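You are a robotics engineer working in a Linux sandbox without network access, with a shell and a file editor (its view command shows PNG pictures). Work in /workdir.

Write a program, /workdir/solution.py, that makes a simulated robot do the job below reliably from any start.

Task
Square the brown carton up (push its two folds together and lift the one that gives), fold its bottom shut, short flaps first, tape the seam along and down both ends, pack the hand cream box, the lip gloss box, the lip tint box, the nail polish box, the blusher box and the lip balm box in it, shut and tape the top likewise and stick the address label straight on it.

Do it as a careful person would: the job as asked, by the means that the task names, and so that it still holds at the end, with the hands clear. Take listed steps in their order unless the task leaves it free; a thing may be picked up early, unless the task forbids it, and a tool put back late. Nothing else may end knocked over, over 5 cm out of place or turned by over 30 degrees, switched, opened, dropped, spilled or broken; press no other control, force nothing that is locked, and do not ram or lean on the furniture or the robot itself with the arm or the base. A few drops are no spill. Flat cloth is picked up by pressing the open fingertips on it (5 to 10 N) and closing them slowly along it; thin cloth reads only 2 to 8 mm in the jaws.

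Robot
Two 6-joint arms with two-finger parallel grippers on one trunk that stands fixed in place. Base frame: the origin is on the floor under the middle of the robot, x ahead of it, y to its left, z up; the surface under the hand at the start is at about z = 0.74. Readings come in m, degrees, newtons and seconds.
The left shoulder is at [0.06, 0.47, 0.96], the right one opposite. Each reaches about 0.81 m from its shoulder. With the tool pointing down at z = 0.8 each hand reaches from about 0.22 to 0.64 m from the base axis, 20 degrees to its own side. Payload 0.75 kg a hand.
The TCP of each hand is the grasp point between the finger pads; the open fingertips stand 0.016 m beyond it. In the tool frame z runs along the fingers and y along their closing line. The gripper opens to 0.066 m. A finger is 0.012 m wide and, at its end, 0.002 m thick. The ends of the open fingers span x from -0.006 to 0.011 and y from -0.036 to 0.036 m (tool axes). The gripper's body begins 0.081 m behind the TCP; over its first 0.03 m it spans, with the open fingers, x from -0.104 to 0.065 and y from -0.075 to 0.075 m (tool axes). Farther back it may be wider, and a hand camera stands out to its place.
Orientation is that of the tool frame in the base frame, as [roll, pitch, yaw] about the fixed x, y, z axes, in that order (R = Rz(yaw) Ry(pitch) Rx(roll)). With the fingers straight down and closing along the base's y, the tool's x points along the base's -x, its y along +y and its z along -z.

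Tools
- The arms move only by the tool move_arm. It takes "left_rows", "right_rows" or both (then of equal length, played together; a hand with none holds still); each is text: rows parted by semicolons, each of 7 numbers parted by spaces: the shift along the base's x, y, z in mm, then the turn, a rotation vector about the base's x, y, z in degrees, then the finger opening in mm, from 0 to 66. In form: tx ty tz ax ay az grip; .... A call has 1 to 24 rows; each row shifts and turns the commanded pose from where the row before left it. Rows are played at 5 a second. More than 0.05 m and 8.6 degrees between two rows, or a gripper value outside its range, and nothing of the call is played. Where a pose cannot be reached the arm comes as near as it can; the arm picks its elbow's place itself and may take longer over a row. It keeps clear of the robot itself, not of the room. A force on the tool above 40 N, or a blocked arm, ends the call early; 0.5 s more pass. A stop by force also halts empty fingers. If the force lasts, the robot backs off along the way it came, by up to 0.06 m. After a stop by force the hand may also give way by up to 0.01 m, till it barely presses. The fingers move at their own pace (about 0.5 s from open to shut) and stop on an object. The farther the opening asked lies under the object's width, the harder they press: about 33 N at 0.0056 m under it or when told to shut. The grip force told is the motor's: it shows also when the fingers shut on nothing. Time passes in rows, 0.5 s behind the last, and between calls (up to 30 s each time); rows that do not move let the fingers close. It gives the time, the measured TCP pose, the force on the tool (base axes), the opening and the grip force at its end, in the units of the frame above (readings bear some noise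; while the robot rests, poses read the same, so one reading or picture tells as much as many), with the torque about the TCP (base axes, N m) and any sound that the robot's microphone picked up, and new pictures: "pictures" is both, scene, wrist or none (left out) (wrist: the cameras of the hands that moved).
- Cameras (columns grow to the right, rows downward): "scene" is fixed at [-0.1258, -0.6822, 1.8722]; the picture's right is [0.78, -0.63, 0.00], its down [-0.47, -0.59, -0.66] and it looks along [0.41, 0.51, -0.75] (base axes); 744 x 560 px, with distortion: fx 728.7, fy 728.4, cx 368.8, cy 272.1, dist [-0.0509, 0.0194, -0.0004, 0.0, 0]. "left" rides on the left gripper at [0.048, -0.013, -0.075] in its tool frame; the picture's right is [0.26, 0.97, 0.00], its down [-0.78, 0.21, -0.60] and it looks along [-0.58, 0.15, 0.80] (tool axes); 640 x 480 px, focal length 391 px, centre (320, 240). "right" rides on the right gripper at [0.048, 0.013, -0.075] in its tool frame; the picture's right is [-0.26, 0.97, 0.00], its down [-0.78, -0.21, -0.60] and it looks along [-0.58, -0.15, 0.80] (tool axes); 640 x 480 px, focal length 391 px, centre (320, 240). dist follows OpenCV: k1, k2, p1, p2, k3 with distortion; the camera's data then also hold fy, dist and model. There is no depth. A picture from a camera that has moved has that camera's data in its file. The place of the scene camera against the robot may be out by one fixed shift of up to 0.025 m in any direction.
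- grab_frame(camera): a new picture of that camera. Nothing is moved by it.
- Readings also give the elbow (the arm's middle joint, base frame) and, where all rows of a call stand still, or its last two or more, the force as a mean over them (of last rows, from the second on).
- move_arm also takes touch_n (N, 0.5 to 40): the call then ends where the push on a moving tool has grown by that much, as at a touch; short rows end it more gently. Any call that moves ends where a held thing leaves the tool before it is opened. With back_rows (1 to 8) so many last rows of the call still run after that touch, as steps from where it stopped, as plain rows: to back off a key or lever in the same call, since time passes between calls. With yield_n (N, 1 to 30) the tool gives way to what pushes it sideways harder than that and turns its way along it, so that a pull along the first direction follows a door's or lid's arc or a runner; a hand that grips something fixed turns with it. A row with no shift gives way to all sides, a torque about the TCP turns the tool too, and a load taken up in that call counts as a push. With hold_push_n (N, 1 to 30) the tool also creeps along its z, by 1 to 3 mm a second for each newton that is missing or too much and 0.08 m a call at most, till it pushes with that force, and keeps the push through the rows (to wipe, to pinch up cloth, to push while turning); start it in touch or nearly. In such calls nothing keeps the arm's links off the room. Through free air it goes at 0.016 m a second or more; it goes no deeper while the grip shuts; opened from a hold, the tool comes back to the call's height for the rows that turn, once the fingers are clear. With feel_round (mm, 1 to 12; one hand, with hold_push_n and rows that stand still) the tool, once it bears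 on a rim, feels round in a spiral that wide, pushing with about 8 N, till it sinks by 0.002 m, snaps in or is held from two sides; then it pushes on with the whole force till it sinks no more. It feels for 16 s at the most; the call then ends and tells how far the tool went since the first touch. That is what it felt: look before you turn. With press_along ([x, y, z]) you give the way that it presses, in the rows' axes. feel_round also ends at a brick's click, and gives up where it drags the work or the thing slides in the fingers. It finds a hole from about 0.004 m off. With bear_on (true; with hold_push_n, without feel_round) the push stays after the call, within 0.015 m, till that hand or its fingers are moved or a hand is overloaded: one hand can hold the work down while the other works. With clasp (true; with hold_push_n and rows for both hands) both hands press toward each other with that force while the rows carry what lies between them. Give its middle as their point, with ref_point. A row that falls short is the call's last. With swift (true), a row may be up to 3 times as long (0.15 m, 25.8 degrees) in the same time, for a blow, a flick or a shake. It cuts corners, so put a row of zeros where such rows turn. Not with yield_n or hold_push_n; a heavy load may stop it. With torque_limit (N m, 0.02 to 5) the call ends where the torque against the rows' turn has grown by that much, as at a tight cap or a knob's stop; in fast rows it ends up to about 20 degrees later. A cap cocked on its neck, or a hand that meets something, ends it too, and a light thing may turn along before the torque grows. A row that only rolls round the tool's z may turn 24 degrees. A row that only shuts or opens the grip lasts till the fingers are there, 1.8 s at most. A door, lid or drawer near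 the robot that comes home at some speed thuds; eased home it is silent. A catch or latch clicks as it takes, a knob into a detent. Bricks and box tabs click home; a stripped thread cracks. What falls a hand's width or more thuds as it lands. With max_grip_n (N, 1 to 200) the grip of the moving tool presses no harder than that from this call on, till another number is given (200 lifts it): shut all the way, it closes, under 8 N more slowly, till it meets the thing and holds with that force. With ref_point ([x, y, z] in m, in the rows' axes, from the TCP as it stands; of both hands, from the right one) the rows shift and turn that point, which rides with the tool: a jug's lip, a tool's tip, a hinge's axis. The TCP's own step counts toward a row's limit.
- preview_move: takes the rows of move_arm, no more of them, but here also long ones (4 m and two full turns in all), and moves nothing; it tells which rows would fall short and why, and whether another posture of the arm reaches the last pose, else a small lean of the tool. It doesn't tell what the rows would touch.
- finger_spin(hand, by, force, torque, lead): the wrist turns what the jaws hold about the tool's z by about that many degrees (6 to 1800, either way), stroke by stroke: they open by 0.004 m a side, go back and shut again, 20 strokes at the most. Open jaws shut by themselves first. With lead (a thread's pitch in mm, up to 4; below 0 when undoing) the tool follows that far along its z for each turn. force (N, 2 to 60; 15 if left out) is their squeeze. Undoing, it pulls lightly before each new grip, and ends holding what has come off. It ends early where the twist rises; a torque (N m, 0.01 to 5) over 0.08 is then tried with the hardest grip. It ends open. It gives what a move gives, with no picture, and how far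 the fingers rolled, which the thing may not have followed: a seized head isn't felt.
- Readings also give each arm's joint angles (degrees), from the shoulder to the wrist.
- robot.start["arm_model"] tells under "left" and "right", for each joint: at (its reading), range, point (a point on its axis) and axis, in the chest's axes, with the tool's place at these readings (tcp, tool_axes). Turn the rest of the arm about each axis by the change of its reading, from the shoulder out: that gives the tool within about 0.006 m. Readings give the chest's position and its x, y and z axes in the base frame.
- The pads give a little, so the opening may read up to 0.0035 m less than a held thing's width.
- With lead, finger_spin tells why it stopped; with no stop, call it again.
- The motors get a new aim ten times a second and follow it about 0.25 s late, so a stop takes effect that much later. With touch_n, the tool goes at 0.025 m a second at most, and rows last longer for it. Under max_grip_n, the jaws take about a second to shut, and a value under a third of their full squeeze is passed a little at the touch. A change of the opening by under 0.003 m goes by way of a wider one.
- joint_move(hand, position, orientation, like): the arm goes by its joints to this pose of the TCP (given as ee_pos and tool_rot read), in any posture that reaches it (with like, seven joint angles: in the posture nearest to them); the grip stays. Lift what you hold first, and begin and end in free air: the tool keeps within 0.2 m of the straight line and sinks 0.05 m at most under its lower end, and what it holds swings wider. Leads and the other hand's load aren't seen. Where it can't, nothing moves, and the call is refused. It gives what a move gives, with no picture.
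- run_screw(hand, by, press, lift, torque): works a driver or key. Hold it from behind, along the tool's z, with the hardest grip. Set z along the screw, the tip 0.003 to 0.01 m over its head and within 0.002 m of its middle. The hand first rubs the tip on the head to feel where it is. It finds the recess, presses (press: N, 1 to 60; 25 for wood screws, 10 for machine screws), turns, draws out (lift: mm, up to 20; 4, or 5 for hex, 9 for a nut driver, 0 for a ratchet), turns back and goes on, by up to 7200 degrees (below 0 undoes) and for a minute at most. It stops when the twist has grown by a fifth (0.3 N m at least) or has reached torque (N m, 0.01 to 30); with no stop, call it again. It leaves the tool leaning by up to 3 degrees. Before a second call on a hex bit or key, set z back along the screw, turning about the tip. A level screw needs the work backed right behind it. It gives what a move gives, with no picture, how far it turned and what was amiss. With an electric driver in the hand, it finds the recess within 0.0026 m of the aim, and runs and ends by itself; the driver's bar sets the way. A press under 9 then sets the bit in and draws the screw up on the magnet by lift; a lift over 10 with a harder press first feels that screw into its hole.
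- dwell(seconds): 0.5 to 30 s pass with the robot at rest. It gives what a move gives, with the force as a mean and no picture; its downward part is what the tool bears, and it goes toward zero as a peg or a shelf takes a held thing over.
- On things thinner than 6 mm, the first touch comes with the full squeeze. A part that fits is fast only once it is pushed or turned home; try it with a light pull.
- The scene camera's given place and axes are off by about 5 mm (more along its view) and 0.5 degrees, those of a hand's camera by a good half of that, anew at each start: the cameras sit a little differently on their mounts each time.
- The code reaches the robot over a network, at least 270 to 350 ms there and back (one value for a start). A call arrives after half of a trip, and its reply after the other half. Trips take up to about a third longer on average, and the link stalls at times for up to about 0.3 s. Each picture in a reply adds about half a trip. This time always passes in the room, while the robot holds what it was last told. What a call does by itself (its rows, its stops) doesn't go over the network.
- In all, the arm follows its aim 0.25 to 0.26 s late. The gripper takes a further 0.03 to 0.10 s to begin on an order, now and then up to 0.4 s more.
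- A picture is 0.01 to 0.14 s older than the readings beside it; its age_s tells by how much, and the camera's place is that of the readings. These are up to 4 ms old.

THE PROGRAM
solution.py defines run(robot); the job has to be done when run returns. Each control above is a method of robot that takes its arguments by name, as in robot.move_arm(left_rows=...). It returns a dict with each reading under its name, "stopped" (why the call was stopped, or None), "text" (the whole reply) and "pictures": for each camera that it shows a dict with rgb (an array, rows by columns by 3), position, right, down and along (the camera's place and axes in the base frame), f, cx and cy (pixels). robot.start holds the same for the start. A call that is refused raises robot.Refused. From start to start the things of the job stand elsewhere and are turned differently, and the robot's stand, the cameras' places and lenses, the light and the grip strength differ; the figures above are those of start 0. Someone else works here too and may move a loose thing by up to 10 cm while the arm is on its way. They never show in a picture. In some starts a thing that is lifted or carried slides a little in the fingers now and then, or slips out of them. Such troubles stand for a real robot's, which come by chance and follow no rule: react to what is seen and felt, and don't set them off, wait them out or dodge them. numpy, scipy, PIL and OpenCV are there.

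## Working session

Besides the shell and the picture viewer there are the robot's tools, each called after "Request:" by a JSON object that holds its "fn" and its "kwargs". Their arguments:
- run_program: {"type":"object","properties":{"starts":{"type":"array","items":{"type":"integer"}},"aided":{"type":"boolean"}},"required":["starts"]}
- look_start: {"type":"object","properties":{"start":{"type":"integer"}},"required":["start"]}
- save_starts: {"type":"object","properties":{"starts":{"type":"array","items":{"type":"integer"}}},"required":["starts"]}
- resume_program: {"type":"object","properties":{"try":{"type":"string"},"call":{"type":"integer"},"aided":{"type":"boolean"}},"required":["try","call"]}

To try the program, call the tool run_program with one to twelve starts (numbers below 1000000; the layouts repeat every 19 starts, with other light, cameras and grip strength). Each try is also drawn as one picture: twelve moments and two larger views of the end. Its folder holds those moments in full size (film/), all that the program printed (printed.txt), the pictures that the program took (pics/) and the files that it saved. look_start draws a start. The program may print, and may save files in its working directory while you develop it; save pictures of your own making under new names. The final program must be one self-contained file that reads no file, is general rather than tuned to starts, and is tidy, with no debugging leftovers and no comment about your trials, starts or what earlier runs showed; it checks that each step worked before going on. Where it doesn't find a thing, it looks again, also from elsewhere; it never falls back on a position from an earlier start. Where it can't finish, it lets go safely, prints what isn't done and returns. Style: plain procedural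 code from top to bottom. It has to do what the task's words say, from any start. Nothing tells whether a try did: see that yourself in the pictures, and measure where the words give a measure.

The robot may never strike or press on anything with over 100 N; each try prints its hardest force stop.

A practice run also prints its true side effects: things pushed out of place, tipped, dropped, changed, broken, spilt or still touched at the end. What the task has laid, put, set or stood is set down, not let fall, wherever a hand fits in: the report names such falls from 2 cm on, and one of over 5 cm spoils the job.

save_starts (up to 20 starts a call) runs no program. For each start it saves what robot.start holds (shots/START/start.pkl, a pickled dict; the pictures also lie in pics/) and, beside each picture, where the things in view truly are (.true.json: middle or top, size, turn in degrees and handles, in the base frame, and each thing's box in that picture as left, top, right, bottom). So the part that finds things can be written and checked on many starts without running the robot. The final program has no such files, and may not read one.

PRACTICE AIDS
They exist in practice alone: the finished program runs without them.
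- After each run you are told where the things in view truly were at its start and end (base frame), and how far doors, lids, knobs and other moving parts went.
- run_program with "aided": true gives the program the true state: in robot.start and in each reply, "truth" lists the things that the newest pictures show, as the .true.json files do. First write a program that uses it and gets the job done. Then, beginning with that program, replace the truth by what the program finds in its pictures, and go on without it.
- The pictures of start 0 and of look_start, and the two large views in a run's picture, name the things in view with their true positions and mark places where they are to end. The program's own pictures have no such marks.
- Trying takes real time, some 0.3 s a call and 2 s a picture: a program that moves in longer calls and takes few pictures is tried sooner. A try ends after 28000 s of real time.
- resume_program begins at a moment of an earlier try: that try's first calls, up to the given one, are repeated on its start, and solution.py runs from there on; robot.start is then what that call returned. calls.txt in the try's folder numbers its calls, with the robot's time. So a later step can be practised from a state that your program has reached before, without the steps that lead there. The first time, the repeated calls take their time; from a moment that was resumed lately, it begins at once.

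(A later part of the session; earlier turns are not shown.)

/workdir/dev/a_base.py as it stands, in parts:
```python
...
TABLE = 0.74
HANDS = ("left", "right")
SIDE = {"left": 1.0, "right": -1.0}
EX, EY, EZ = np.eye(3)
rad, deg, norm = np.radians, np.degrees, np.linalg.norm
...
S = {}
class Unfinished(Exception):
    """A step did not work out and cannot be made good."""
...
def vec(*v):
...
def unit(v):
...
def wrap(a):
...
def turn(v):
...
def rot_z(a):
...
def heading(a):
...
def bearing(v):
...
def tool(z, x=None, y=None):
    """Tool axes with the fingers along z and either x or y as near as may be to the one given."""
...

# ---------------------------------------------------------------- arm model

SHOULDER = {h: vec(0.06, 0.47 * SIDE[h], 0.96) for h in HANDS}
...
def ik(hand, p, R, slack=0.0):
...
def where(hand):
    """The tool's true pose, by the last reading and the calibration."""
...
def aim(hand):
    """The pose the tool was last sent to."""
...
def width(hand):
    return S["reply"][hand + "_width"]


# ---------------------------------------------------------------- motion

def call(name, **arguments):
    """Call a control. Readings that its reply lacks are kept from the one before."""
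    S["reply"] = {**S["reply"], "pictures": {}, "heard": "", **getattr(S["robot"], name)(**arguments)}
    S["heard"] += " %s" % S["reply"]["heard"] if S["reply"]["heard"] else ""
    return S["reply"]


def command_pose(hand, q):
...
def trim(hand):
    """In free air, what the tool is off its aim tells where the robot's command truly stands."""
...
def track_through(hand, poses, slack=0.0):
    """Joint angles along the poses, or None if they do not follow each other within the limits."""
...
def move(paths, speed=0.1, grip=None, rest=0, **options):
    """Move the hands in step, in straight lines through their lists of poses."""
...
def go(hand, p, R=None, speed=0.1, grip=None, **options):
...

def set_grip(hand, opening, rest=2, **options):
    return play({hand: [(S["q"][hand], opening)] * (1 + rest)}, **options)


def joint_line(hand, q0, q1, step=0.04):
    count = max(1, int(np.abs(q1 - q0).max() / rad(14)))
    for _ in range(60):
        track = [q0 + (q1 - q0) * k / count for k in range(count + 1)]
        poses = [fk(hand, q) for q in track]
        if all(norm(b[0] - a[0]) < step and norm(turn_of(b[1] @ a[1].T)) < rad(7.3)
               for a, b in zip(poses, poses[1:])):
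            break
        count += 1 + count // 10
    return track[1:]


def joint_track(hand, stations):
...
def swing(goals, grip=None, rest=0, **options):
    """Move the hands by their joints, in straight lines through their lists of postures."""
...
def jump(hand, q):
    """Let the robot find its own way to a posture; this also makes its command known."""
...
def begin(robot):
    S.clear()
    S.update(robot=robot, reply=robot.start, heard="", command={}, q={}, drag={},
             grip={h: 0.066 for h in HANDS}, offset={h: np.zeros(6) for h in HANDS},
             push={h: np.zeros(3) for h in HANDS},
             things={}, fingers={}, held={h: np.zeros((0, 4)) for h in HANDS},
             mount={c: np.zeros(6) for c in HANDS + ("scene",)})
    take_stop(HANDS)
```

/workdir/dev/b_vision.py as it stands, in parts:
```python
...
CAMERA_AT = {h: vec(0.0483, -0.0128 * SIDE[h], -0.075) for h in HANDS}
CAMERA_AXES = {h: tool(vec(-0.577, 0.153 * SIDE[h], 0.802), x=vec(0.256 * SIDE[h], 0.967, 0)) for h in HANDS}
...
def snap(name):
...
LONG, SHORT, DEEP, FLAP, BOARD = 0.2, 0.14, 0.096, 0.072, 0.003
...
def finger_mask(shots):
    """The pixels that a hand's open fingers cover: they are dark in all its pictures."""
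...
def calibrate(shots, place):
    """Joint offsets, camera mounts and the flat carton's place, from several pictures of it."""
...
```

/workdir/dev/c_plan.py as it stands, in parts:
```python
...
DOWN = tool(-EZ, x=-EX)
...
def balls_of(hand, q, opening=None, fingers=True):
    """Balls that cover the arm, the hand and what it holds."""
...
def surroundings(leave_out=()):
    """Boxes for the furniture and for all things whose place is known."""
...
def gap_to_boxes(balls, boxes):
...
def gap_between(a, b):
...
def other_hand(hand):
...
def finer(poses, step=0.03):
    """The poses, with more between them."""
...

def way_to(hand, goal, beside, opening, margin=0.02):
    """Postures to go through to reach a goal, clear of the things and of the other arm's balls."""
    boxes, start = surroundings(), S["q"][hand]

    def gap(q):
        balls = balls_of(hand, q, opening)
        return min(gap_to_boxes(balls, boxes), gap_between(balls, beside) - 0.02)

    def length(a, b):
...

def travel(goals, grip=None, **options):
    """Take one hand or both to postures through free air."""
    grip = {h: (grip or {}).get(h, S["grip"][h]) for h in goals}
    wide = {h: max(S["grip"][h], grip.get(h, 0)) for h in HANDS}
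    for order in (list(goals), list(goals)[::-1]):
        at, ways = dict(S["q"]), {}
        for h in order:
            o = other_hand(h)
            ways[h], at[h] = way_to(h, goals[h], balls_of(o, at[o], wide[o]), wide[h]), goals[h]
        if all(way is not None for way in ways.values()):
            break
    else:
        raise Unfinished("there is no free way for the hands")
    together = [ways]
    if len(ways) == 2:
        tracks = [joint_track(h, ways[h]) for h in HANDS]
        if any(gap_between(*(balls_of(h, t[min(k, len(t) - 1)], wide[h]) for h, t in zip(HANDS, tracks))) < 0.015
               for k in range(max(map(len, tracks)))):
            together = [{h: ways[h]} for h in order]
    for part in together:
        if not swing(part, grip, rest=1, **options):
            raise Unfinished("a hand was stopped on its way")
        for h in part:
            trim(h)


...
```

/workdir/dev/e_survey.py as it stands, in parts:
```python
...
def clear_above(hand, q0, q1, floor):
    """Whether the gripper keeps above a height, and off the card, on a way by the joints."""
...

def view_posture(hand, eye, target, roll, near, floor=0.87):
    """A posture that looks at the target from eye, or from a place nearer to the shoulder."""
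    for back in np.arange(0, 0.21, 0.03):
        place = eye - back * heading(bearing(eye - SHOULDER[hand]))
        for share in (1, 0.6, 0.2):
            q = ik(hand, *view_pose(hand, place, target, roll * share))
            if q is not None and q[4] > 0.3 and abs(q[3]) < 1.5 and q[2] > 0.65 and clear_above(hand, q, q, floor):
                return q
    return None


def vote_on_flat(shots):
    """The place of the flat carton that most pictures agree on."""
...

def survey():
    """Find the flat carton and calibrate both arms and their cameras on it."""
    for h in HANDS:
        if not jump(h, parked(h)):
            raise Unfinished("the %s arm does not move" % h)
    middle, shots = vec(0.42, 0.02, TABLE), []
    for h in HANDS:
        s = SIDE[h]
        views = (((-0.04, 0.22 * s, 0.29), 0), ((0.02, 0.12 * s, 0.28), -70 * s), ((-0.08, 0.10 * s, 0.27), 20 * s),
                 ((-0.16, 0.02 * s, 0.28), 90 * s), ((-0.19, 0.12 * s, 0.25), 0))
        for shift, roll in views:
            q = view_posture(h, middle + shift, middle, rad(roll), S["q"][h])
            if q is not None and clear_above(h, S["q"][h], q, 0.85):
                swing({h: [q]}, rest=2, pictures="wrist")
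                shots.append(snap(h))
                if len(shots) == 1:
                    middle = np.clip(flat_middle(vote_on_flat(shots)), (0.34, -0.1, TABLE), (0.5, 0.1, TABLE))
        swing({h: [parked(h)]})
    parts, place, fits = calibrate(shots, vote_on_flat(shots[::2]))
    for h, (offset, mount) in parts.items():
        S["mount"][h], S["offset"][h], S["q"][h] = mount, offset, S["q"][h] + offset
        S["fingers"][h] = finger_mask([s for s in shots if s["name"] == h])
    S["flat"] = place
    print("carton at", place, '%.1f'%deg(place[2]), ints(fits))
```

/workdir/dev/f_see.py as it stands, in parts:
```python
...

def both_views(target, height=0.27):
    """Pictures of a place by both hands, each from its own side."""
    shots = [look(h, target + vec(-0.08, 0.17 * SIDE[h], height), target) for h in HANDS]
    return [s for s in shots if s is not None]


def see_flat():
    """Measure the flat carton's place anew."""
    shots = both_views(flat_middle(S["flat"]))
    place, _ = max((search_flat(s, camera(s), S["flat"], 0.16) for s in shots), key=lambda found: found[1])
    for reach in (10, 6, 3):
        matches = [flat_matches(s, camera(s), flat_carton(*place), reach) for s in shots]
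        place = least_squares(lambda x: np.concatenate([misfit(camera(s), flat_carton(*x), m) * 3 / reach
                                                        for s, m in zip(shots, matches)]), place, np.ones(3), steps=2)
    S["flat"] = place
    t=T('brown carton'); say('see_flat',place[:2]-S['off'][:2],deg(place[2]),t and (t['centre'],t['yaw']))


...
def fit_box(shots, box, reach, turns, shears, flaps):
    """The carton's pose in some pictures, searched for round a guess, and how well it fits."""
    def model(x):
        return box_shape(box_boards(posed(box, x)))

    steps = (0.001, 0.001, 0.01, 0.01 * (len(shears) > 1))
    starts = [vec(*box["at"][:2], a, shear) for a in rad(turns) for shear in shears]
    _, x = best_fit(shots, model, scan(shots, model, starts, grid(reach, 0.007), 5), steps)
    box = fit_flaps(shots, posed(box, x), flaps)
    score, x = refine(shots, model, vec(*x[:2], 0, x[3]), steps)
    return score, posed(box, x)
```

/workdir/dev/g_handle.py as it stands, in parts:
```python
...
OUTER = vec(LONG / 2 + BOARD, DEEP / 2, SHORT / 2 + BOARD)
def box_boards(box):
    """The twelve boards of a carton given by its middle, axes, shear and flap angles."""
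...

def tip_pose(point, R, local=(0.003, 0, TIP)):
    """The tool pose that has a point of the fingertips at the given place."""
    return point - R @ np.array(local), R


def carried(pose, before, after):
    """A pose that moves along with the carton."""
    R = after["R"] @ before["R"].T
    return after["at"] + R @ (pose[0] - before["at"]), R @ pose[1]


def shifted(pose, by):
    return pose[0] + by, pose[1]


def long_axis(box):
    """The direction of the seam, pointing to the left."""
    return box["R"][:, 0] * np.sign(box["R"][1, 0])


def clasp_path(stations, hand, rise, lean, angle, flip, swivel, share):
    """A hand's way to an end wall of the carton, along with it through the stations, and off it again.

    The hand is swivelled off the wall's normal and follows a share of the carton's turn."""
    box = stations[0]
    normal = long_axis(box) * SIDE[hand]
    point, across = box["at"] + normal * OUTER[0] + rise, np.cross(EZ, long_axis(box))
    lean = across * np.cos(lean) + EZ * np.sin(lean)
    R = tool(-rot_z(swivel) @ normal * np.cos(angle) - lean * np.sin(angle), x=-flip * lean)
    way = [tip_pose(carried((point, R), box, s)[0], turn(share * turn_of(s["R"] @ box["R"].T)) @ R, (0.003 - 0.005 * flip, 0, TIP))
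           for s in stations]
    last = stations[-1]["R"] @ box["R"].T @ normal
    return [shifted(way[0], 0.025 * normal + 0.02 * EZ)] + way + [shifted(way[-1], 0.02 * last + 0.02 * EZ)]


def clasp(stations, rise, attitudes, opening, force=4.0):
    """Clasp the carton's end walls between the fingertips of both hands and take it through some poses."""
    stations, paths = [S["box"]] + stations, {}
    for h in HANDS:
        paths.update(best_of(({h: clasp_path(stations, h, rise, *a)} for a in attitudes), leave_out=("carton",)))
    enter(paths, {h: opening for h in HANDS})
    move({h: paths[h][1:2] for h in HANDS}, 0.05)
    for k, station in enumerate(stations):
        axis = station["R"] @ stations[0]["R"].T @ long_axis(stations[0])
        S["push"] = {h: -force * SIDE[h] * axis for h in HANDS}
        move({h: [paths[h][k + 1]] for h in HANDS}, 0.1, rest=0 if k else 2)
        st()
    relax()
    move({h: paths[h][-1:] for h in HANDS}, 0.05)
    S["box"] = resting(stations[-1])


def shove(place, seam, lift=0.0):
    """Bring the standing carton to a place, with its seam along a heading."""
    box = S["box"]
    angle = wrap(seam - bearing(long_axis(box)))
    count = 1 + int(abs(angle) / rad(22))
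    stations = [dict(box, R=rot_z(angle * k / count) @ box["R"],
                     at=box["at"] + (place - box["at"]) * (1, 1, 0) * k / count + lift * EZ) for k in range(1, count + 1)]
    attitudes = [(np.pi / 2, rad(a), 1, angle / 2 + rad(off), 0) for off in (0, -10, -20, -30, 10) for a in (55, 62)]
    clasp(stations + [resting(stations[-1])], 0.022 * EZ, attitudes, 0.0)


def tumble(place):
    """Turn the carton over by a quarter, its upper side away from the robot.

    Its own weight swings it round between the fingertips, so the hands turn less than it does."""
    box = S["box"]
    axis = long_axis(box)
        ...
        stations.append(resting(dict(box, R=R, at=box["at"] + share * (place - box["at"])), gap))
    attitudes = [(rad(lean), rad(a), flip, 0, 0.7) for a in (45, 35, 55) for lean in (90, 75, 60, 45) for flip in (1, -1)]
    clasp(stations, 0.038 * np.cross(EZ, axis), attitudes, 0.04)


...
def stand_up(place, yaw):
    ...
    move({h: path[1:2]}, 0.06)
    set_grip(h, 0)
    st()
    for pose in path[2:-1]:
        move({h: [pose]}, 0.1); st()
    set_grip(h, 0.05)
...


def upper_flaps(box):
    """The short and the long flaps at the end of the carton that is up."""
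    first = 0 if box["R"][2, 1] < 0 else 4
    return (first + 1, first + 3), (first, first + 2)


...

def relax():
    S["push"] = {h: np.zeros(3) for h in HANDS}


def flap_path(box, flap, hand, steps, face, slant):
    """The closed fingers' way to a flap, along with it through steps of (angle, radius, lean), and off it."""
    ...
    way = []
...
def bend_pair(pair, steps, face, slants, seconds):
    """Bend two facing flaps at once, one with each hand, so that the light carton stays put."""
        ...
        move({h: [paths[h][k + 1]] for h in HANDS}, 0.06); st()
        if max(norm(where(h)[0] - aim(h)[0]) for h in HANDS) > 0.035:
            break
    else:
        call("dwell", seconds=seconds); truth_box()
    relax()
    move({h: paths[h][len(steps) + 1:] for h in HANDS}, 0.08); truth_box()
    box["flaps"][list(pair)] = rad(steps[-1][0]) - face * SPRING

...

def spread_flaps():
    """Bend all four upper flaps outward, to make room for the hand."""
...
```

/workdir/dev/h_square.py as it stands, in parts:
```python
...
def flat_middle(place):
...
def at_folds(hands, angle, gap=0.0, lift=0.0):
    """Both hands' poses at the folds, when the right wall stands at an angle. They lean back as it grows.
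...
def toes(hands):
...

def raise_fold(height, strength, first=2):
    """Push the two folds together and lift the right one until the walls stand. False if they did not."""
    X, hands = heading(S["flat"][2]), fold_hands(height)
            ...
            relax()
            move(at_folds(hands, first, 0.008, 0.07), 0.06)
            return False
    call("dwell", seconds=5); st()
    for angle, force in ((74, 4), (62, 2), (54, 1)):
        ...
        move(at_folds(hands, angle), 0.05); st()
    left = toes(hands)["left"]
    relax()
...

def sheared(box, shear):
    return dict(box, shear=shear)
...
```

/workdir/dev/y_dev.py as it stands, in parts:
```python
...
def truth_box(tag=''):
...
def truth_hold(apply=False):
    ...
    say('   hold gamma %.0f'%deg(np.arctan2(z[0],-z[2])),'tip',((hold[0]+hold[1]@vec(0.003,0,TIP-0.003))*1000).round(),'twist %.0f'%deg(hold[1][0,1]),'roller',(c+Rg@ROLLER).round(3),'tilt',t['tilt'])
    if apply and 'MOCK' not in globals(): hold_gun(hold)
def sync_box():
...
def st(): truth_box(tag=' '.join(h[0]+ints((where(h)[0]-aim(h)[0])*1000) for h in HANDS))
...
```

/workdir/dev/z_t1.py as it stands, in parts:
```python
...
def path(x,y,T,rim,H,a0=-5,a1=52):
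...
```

View /tmp/m.png

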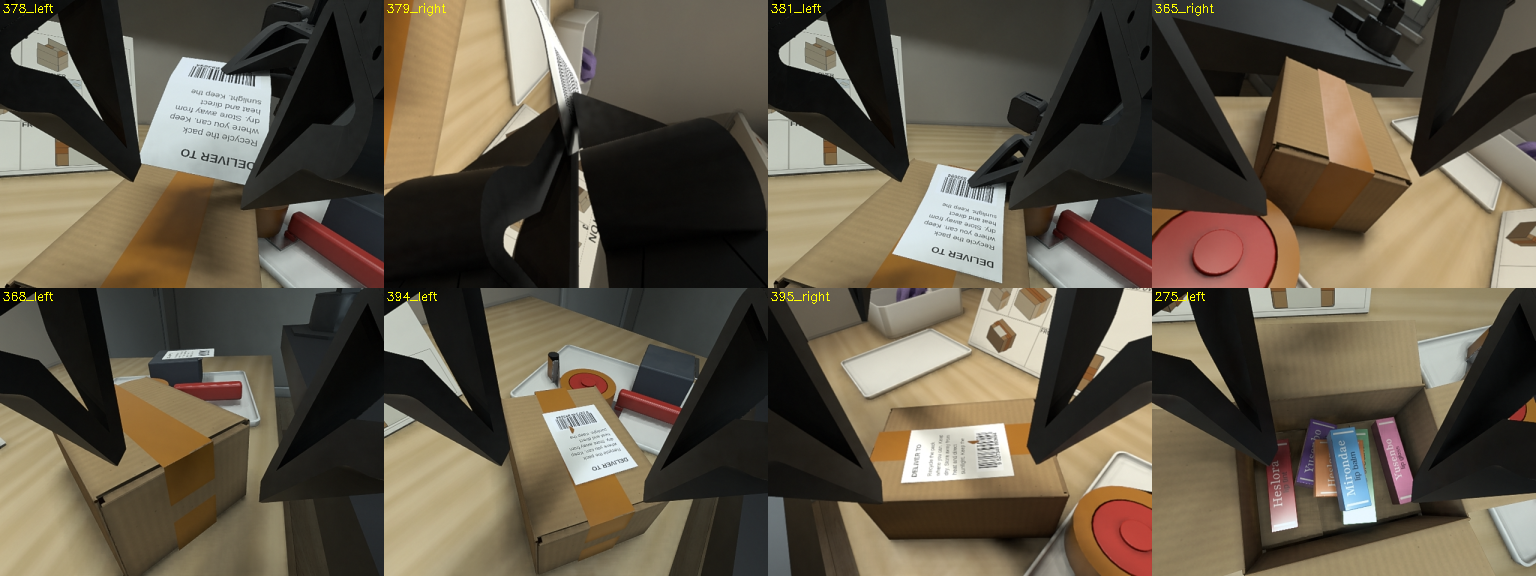

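```bash
cd /workdir/dev; mkdir -p bak0 && cp [a-m]_*.py y_dev.py mock.py bak0/; python3 - <<'EOF'
import re
# ---------------- c_plan
s=open('c_plan.py').read()
s=s.replace('def way_to(hand, goal, beside, opening, margin=0.02):','def way_to(hand, goal, beside, opening, apart, margin=0.02):')
s=s.replace('gap_between(balls, beside) - 0.02)','gap_between(balls, beside) - apart)')
s=s[:s.index('def travel(')]
s+='''def ways_to(goals, wide, apart):
    """Free ways for the hands to their goals, in an order in which they can go one by one."""
    for order in (list(goals), list(goals)[::-1])[:len(goals)]:
        at, ways = dict(S["q"]), {}
        for h in order:
            o = other_hand(h)
            ways[h], at[h] = way_to(h, goals[h], balls_of(o, at[o], wide[o]), wide[h], apart), goals[h]
        if all(way is not None for way in ways.values()):
            return ways
    return None


def in_step(ways, wide):
    """Whether both hands can go their ways at the same time."""
    tracks = {h: joint_track(h, ways[h]) for h in ways}
    return len(ways) == 2 and all(
        gap_between(*(balls_of(h, t[min(k, len(t) - 1)], wide[h]) for h, t in tracks.items())) > 0.03
        for k in range(max(map(len, tracks.values()))))


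def rise(hand, by=0.05):
    """Lift a hand straight up, if it can."""
    goal = shifted(aim(hand), by * EZ)
    if track_through(hand, finer([aim(hand), goal]), rad(4)) is not None:
        move({hand: [goal]}, 0.08)


def travel(goals, grip=None, **options):
    """Take one hand or both to postures through free air. After a stop they rise and go again, farther apart."""
    grip = {h: (grip or {}).get(h, S["grip"][h]) for h in goals}
    wide = {h: max(S["grip"][h], grip.get(h, 0)) for h in HANDS}
    for attempt in range(4):
        ways = ways_to(goals, wide, 0.02 + 0.015 * attempt)
        if ways is not None:
            for part in [ways] if attempt == 0 and in_step(ways, wide) else [{h: ways[h]} for h in ways]:
                if not swing(part, grip, rest=1, **options):
                    break
                for h in part:
                    trim(h)
            else:
                return
        for h in goals:
            rise(h)
    raise Unfinished("there is no free way for the hands")


def enter(paths, grip=None, **options):
    """Take the hands to the first poses of their paths."""
    goals = {h: ik(h, *path[0], rad(3)) for h, path in paths.items()}
    if any(q is None for q in goals.values()):
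        raise Unfinished("a place is out of reach")
    travel(goals, grip, **options)


def parked(hand):
    return ik(hand, vec(0.30, 0.50 * SIDE[hand], 1.06), DOWN)


def park(*hands):
    travel({h: parked(h) for h in hands})


def viewing_posture(hand, eye, target, beside):
    """A posture in which the hand's camera sees the target, from as near to eye as the arm has room."""
    boxes = surroundings()
    for back in (0, 0.03, 0.06, 0.1, 0.15):
        place = eye + back * unit(SHOULDER[hand] + 0.15 * EZ - eye)
        options = []
        for roll in rad(np.arange(0, 360, 20)):
            axes = tool(target - place, y=heading(bearing(place - SHOULDER[hand])) + 0.5 * EZ) @ rot_z(roll)
            R = axes @ turn(-0.15 * EX) @ CAMERA_AXES[hand].T
            q = ik(hand, place - R @ CAMERA_AT[hand], R, -0.06)
            if q is not None:
                balls = balls_of(hand, q, 0.066)
                if min(gap_to_boxes(balls, boxes), gap_between(balls, beside) - 0.025) > 0.025:
                    options.append(q)
        if options:
            return min(options, key=lambda q: np.abs(q - S["q"][hand]).sum() + abs(q[3]))
    return parked(hand)


def look(views):
    """Pictures by the hands' cameras, each from an eye toward a target."""
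    at = {h: parked(h) if h in views else S["q"][h] for h in HANDS}
    for h, (eye, target) in views.items():
        at[h] = viewing_posture(h, eye, target, balls_of(other_hand(h), at[other_hand(h)], 0.066))
    travel({h: at[h] for h in views}, {h: 0.066 for h in views}, pictures="wrist")
    taken = {h: snap(h) for h in sorted(views, key=lambda h: h not in S["reply"]["pictures"])}
    return [taken[h] for h in views]
'''
open('c_plan.py','w').write(s)

# ---------------- a_base: small helpers
s=open('a_base.py').read()
s=s.replace('''# ---------------------------------------------------------------- arm model
''','''def shifted(pose, by):
    return pose[0] + by, pose[1]


def tip_pose(point, R, local=(0.003, 0, 0.016)):
    """The tool pose that has a point of the fingertips at the given place."""
    return point - R @ np.array(local), R


# ---------------------------------------------------------------- arm model
''')
s=s.replace('''    return S["reply"][hand + "_width"]
''','''    return S["reply"][hand + "_width"]


def holds(hand, size):
    """Whether the fingers have stopped on a thing of this width."""
    return -0.007 < width(hand) - size < 0.004


def lag(hand):
    """How far the tool is from where it was sent."""
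    return where(hand)[0] - aim(hand)[0]
''')
s=s[:s.index('def go(')]+s[s.index('def set_grip('):]
s=s.replace('''def joint_line(''','''def relax():
    S["push"] = {h: np.zeros(3) for h in HANDS}


def joint_line(''')
s=s.replace('things={}, fingers={}, held=','things={}, goods={}, source={}, fingers={}, held=')
open('a_base.py','w').write(s)

# ---------------- survey
s=open('e_survey.py').read()
s=s[:s.index('def survey()')]+'''def survey_shots():
    """Pictures of the middle of the table by each hand, in postures that differ as much as may be."""
    middle, shots = vec(0.42, 0.02, TABLE), []
    for h in HANDS:
        s = SIDE[h]
        views = (((-0.04, 0.22 * s, 0.29), 0), ((0.02, 0.12 * s, 0.28), -70 * s), ((-0.08, 0.10 * s, 0.27), 20 * s),
                 ((-0.16, 0.02 * s, 0.28), 90 * s), ((-0.19, 0.12 * s, 0.25), 0))
        for shift, roll in views:
            q = view_posture(h, middle + shift, middle, rad(roll))
            if q is not None and clear_above(h, S["q"][h], q, 0.85):
                swing({h: [q]}, rest=2, pictures="wrist")
                shots.append(snap(h))
                if len(shots) == 1:
                    middle = np.clip(flat_middle(vote_on_flat(shots)), (0.34, -0.1, TABLE), (0.5, 0.1, TABLE))
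        swing({h: [parked(h)]})
    return shots


def survey():
    """Find the flat carton and calibrate both arms and their cameras on it."""
    for h in HANDS:
        if not (jump(h, parked(h)) or jump(h, parked(h))):
            raise Unfinished("the %s arm does not move" % h)
    for least in (45, 40, 25):
        shots = survey_shots()
        parts, place, fits = calibrate(shots, vote_on_flat(shots[::2]))
        if np.sort(fits)[1] >= least:
            break
    else:
        raise Unfinished("the flat carton is not to be seen")
    for h, (offset, mount) in parts.items():
        S["mount"][h], S["offset"][h], S["q"][h] = mount, offset, S["q"][h] + offset
        S["fingers"][h] = finger_mask([s for s in shots if s["name"] == h])
    S["flat"] = place
'''
s=s.replace('def view_posture(hand, eye, target, roll, near, floor=0.87):','def view_posture(hand, eye, target, roll):').replace('clear_above(hand, q, q, floor)','clear_above(hand, q, q, 0.87)')
open('e_survey.py','w').write('\n'+s)

# ---------------- f_see
s=open('f_see.py').read()
a=s.index('def both_views'); b=s.index('def see_flat')
s=s[:a]+'''def both_views(target, height=0.27):
    """Pictures of a place by both hands, each from its own side."""
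    return look({h: (target + vec(-0.08, 0.17 * SIDE[h], height), target) for h in HANDS})


'''+s[b:]
s=re.sub(r"    t=T\('brown carton'\).*\n","",s)
s=s.replace('''    starts = [vec(*box["at"][:2], a, shear) for a in rad(turns) for shear in shears]''','''    starts = [vec(*box["at"][:2], a, shear) for a in rad(turns) for shear in box["shear"] + rad(shears) if shear > 0]''')
s+='''

def see_box(flaps=(), shears=(0,), others=()):
    """Measure the carton's pose anew, and the angles of some flaps. It may have come to other poses than expected."""
    guesses, target = [S["box"], *others], S["box"]["at"]
    for least, height in ((0.34, 0.29), (0.3, 0.33), (0.24, 0.26)):
        shots = both_views(target, height)
        fits = [fit_box(shots, S["box"], 0.035, np.arange(-12, 13, 4), shears, flaps)]
        if fits[0][0] < 0.45:
            fits += [fit_box(shots, box, 0.14, np.arange(-45, 46, 5), shears, flaps) for box in guesses]
        score, box = max(fits, key=lambda fit: fit[0])
        centred = norm(box["at"] - target) < 0.07
        if score > least:
            S["box"], target = box, box["at"]
            if centred:
                return
    raise Unfinished("the carton is not to be seen")
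'''
open('f_see.py','w').write(s)

# ---------------- g_handle
s=open('g_handle.py').read()
s=s[:s.index('def tip_pose')]+s[s.index('def carried'):]
s=s[:s.index('def shifted')]+s[s.index('def long_axis'):]
s=s[:s.index('def relax')]+s[s.index('def flap_path'):]
s=s.replace('; st()','').replace('; truth_box()','').replace('        st()\n','').replace('    st()\n','')
s=s.replace('def clasp(stations, rise, attitudes, opening, force=4.0):','def clasp(stations, offset, attitudes, opening, force):')
s=s.replace('clasp_path(stations, h, rise, *a)','clasp_path(stations, h, offset, *a)').replace('def clasp_path(stations, hand, rise,','def clasp_path(stations, hand, offset,').replace('normal * OUTER[0] + rise,','normal * OUTER[0] + offset,')
s=s.replace('''def shove(place, seam, lift=0.0):
    """Bring the standing carton to a place, with its seam along a heading."""
    box = S["box"]
    angle = wrap(seam - bearing(long_axis(box)))
''','''def shove(place, seam):
    """Bring the standing carton to a place, with its seam along a heading. Open flaps are kept off the table."""
    box = S["box"]
    angle, lift = 1.08 * wrap(seam - bearing(long_axis(box))), 0.004 * upside_down(box)
''')
s=s.replace('0.022 * EZ, attitudes, 0.0)','0.022 * EZ, attitudes, 0.0, 4.0)')
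s=s.replace('''    attitudes = [(rad(lean), rad(a), flip, 0, 0.7) for a in (45, 35, 55) for lean in (90, 75, 60, 45) for flip in (1, -1)]
    clasp(stations, 0.038 * np.cross(EZ, axis), attitudes, 0.04)''','''    attitudes = [(rad(lean), rad(a), flip, 0, 0.88) for flip in (1, -1) for a in (45, 35, 55) for lean in (90, 75, 60, 45)]
    clasp(stations, 0.038 * np.cross(EZ, axis), attitudes, 0.04, 5.0)''')
s=s.replace('''def clasp_path(''','''def upside_down(box):
    return box["R"][2, 1] < -0.7


def standing(box):
    return abs(box["R"][2, 1]) > 0.7


def clasp_path(''')
s=s.replace('''    set_grip(h, 0)
    for pose in path[2:-1]:
        move({h: [pose]}, 0.1)
''','''    set_grip(h, 0)
    move({h: path[2:-1]}, 0.09, rest=1)
''')
s=s.replace('first = 0 if box["R"][2, 1] < 0 else 4\n    return (first + 1, first + 3), (first, first + 2)','first = 0 if upside_down(box) else 4\n    return [first + 1, first + 3], [first, first + 2]')
s=s.replace('[list(pair)]','[pair]').replace('max(norm(where(h)[0] - aim(h)[0]) for h in HANDS)','max(norm(lag(h)) for h in HANDS)')
s=s[:s.index('def spread_flaps')]+'''def spread_pair(pair):
    """Bend two facing flaps outward, to make room for the hand."""
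    steps = [(angle, 0.058, 0) for angle in (20, 0, -30, -60, -90, -118)]
    bend_pair(pair, steps, -1, (0,) if pair[0] % 2 else (16, 20, 24, 28, 35), 8)
'''
open('g_handle.py','w').write(s)

# ---------------- h_square
s=open('h_square.py').read()
s=re.sub(r"; say\('floor'.*","",s); s=re.sub(r" +say\(.*\n","",s); s=s.replace('; st()','')
s=s.replace(" and 'MOCK' not in globals()","")
s=s.replace('until the walls stand. False if they did not."""','until the walls stand. Returns the angle they got to."""')
s=s.replace('''            move(at_folds(hands, first, 0.008, 0.07), 0.06)
            return False
''','''            move(at_folds(hands, first, 0.008, 0.07), 0.06)
            return angle
''')
a=s.index('    left = toes(hands)["left"]'); b=s.index('def sheared')
s=s[:a]+'''    S["flat"][:2] = (toes(hands)["left"] + X * (LONG / 2 + BOARD))[:2]
    relax()
    move(at_folds(hands, 48, 0.008, 0.003), 0.05)
    move(at_folds(hands, 48, 0.02, 0.05), 0.08)
    return 96


def lying_open(place, shear):
    """The carton lying where the flat one did, with its walls raised by an angle."""
    up = heading(place[2]) * np.cos(shear) + EZ * np.sin(shear)
    return dict(at=vec(*place[:2], TABLE + BOARD) + up * SHORT / 2, R=rot_z(place[2]), shear=shear, flaps=np.zeros(8))


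def flat_place(box):
    """The place of the wall that the open carton lies on."""
    return vec(*box_boards(box)[0][0, :2], bearing(box["R"][:, 0]))


'''+s[b:]
s=s.replace('def raise_fold(height, strength, first=2):','def raise_fold(height, strength, first):')
open('h_square.py','w').write(s)
EOF
grep -n "st()\|say(\|truth\|MOCK" [a-h]_*.py; sed -n '/^def raise_fold/,/^def lying_open/p' h_square.py | tail -25
```

```text
a_base.py:322:        call("joint_move", hand=hand, position=p.tolist(),
a_base.py:323:             orientation=Rotation.from_matrix(R).as_euler("xyz", degrees=True).tolist(),
a_base.py:324:             like=np.insert(deg(q * JOINT_SIGN[hand]), 2, 0).tolist())
    for angle, force in steps:
        down = 2 if angle < 4 else angle / 30
        S["push"] = {"left": force * X + (down if angle > 62 else -3) * EZ, "right": -force * X - down * EZ}
        held = move(at_folds(hands, angle), 0.03, rest=angle < 15)
        span = toes(hands)["right"] - toes(hands)["left"]
        excess = norm(span - X * (LONG + BOARD * np.sin(rad(angle)))) - SHORT if angle <= 62 else 0.0
        if not (held and -0.02 < excess < 0.011):
            if excess > 0:
                S["push"] = {"left": 5 * X - 3 * EZ, "right": -5 * X}
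                move(at_folds(hands, first), 0.04)
            relax()
            move(at_folds(hands, first, 0.008, 0.07), 0.06)
            return angle
    call("dwell", seconds=5)
    for angle, force in ((74, 4), (62, 2), (54, 1)):
        S["push"] = {"left": force * X, "right": -force * X - force / 2 * EZ}
        move(at_folds(hands, angle), 0.05)
    S["flat"][:2] = (toes(hands)["left"] + X * (LONG / 2 + BOARD))[:2]
    relax()
    move(at_folds(hands, 48, 0.008, 0.003), 0.05)
    move(at_folds(hands, 48, 0.02, 0.05), 0.08)
    return 96


def lying_open(place, shear):
```

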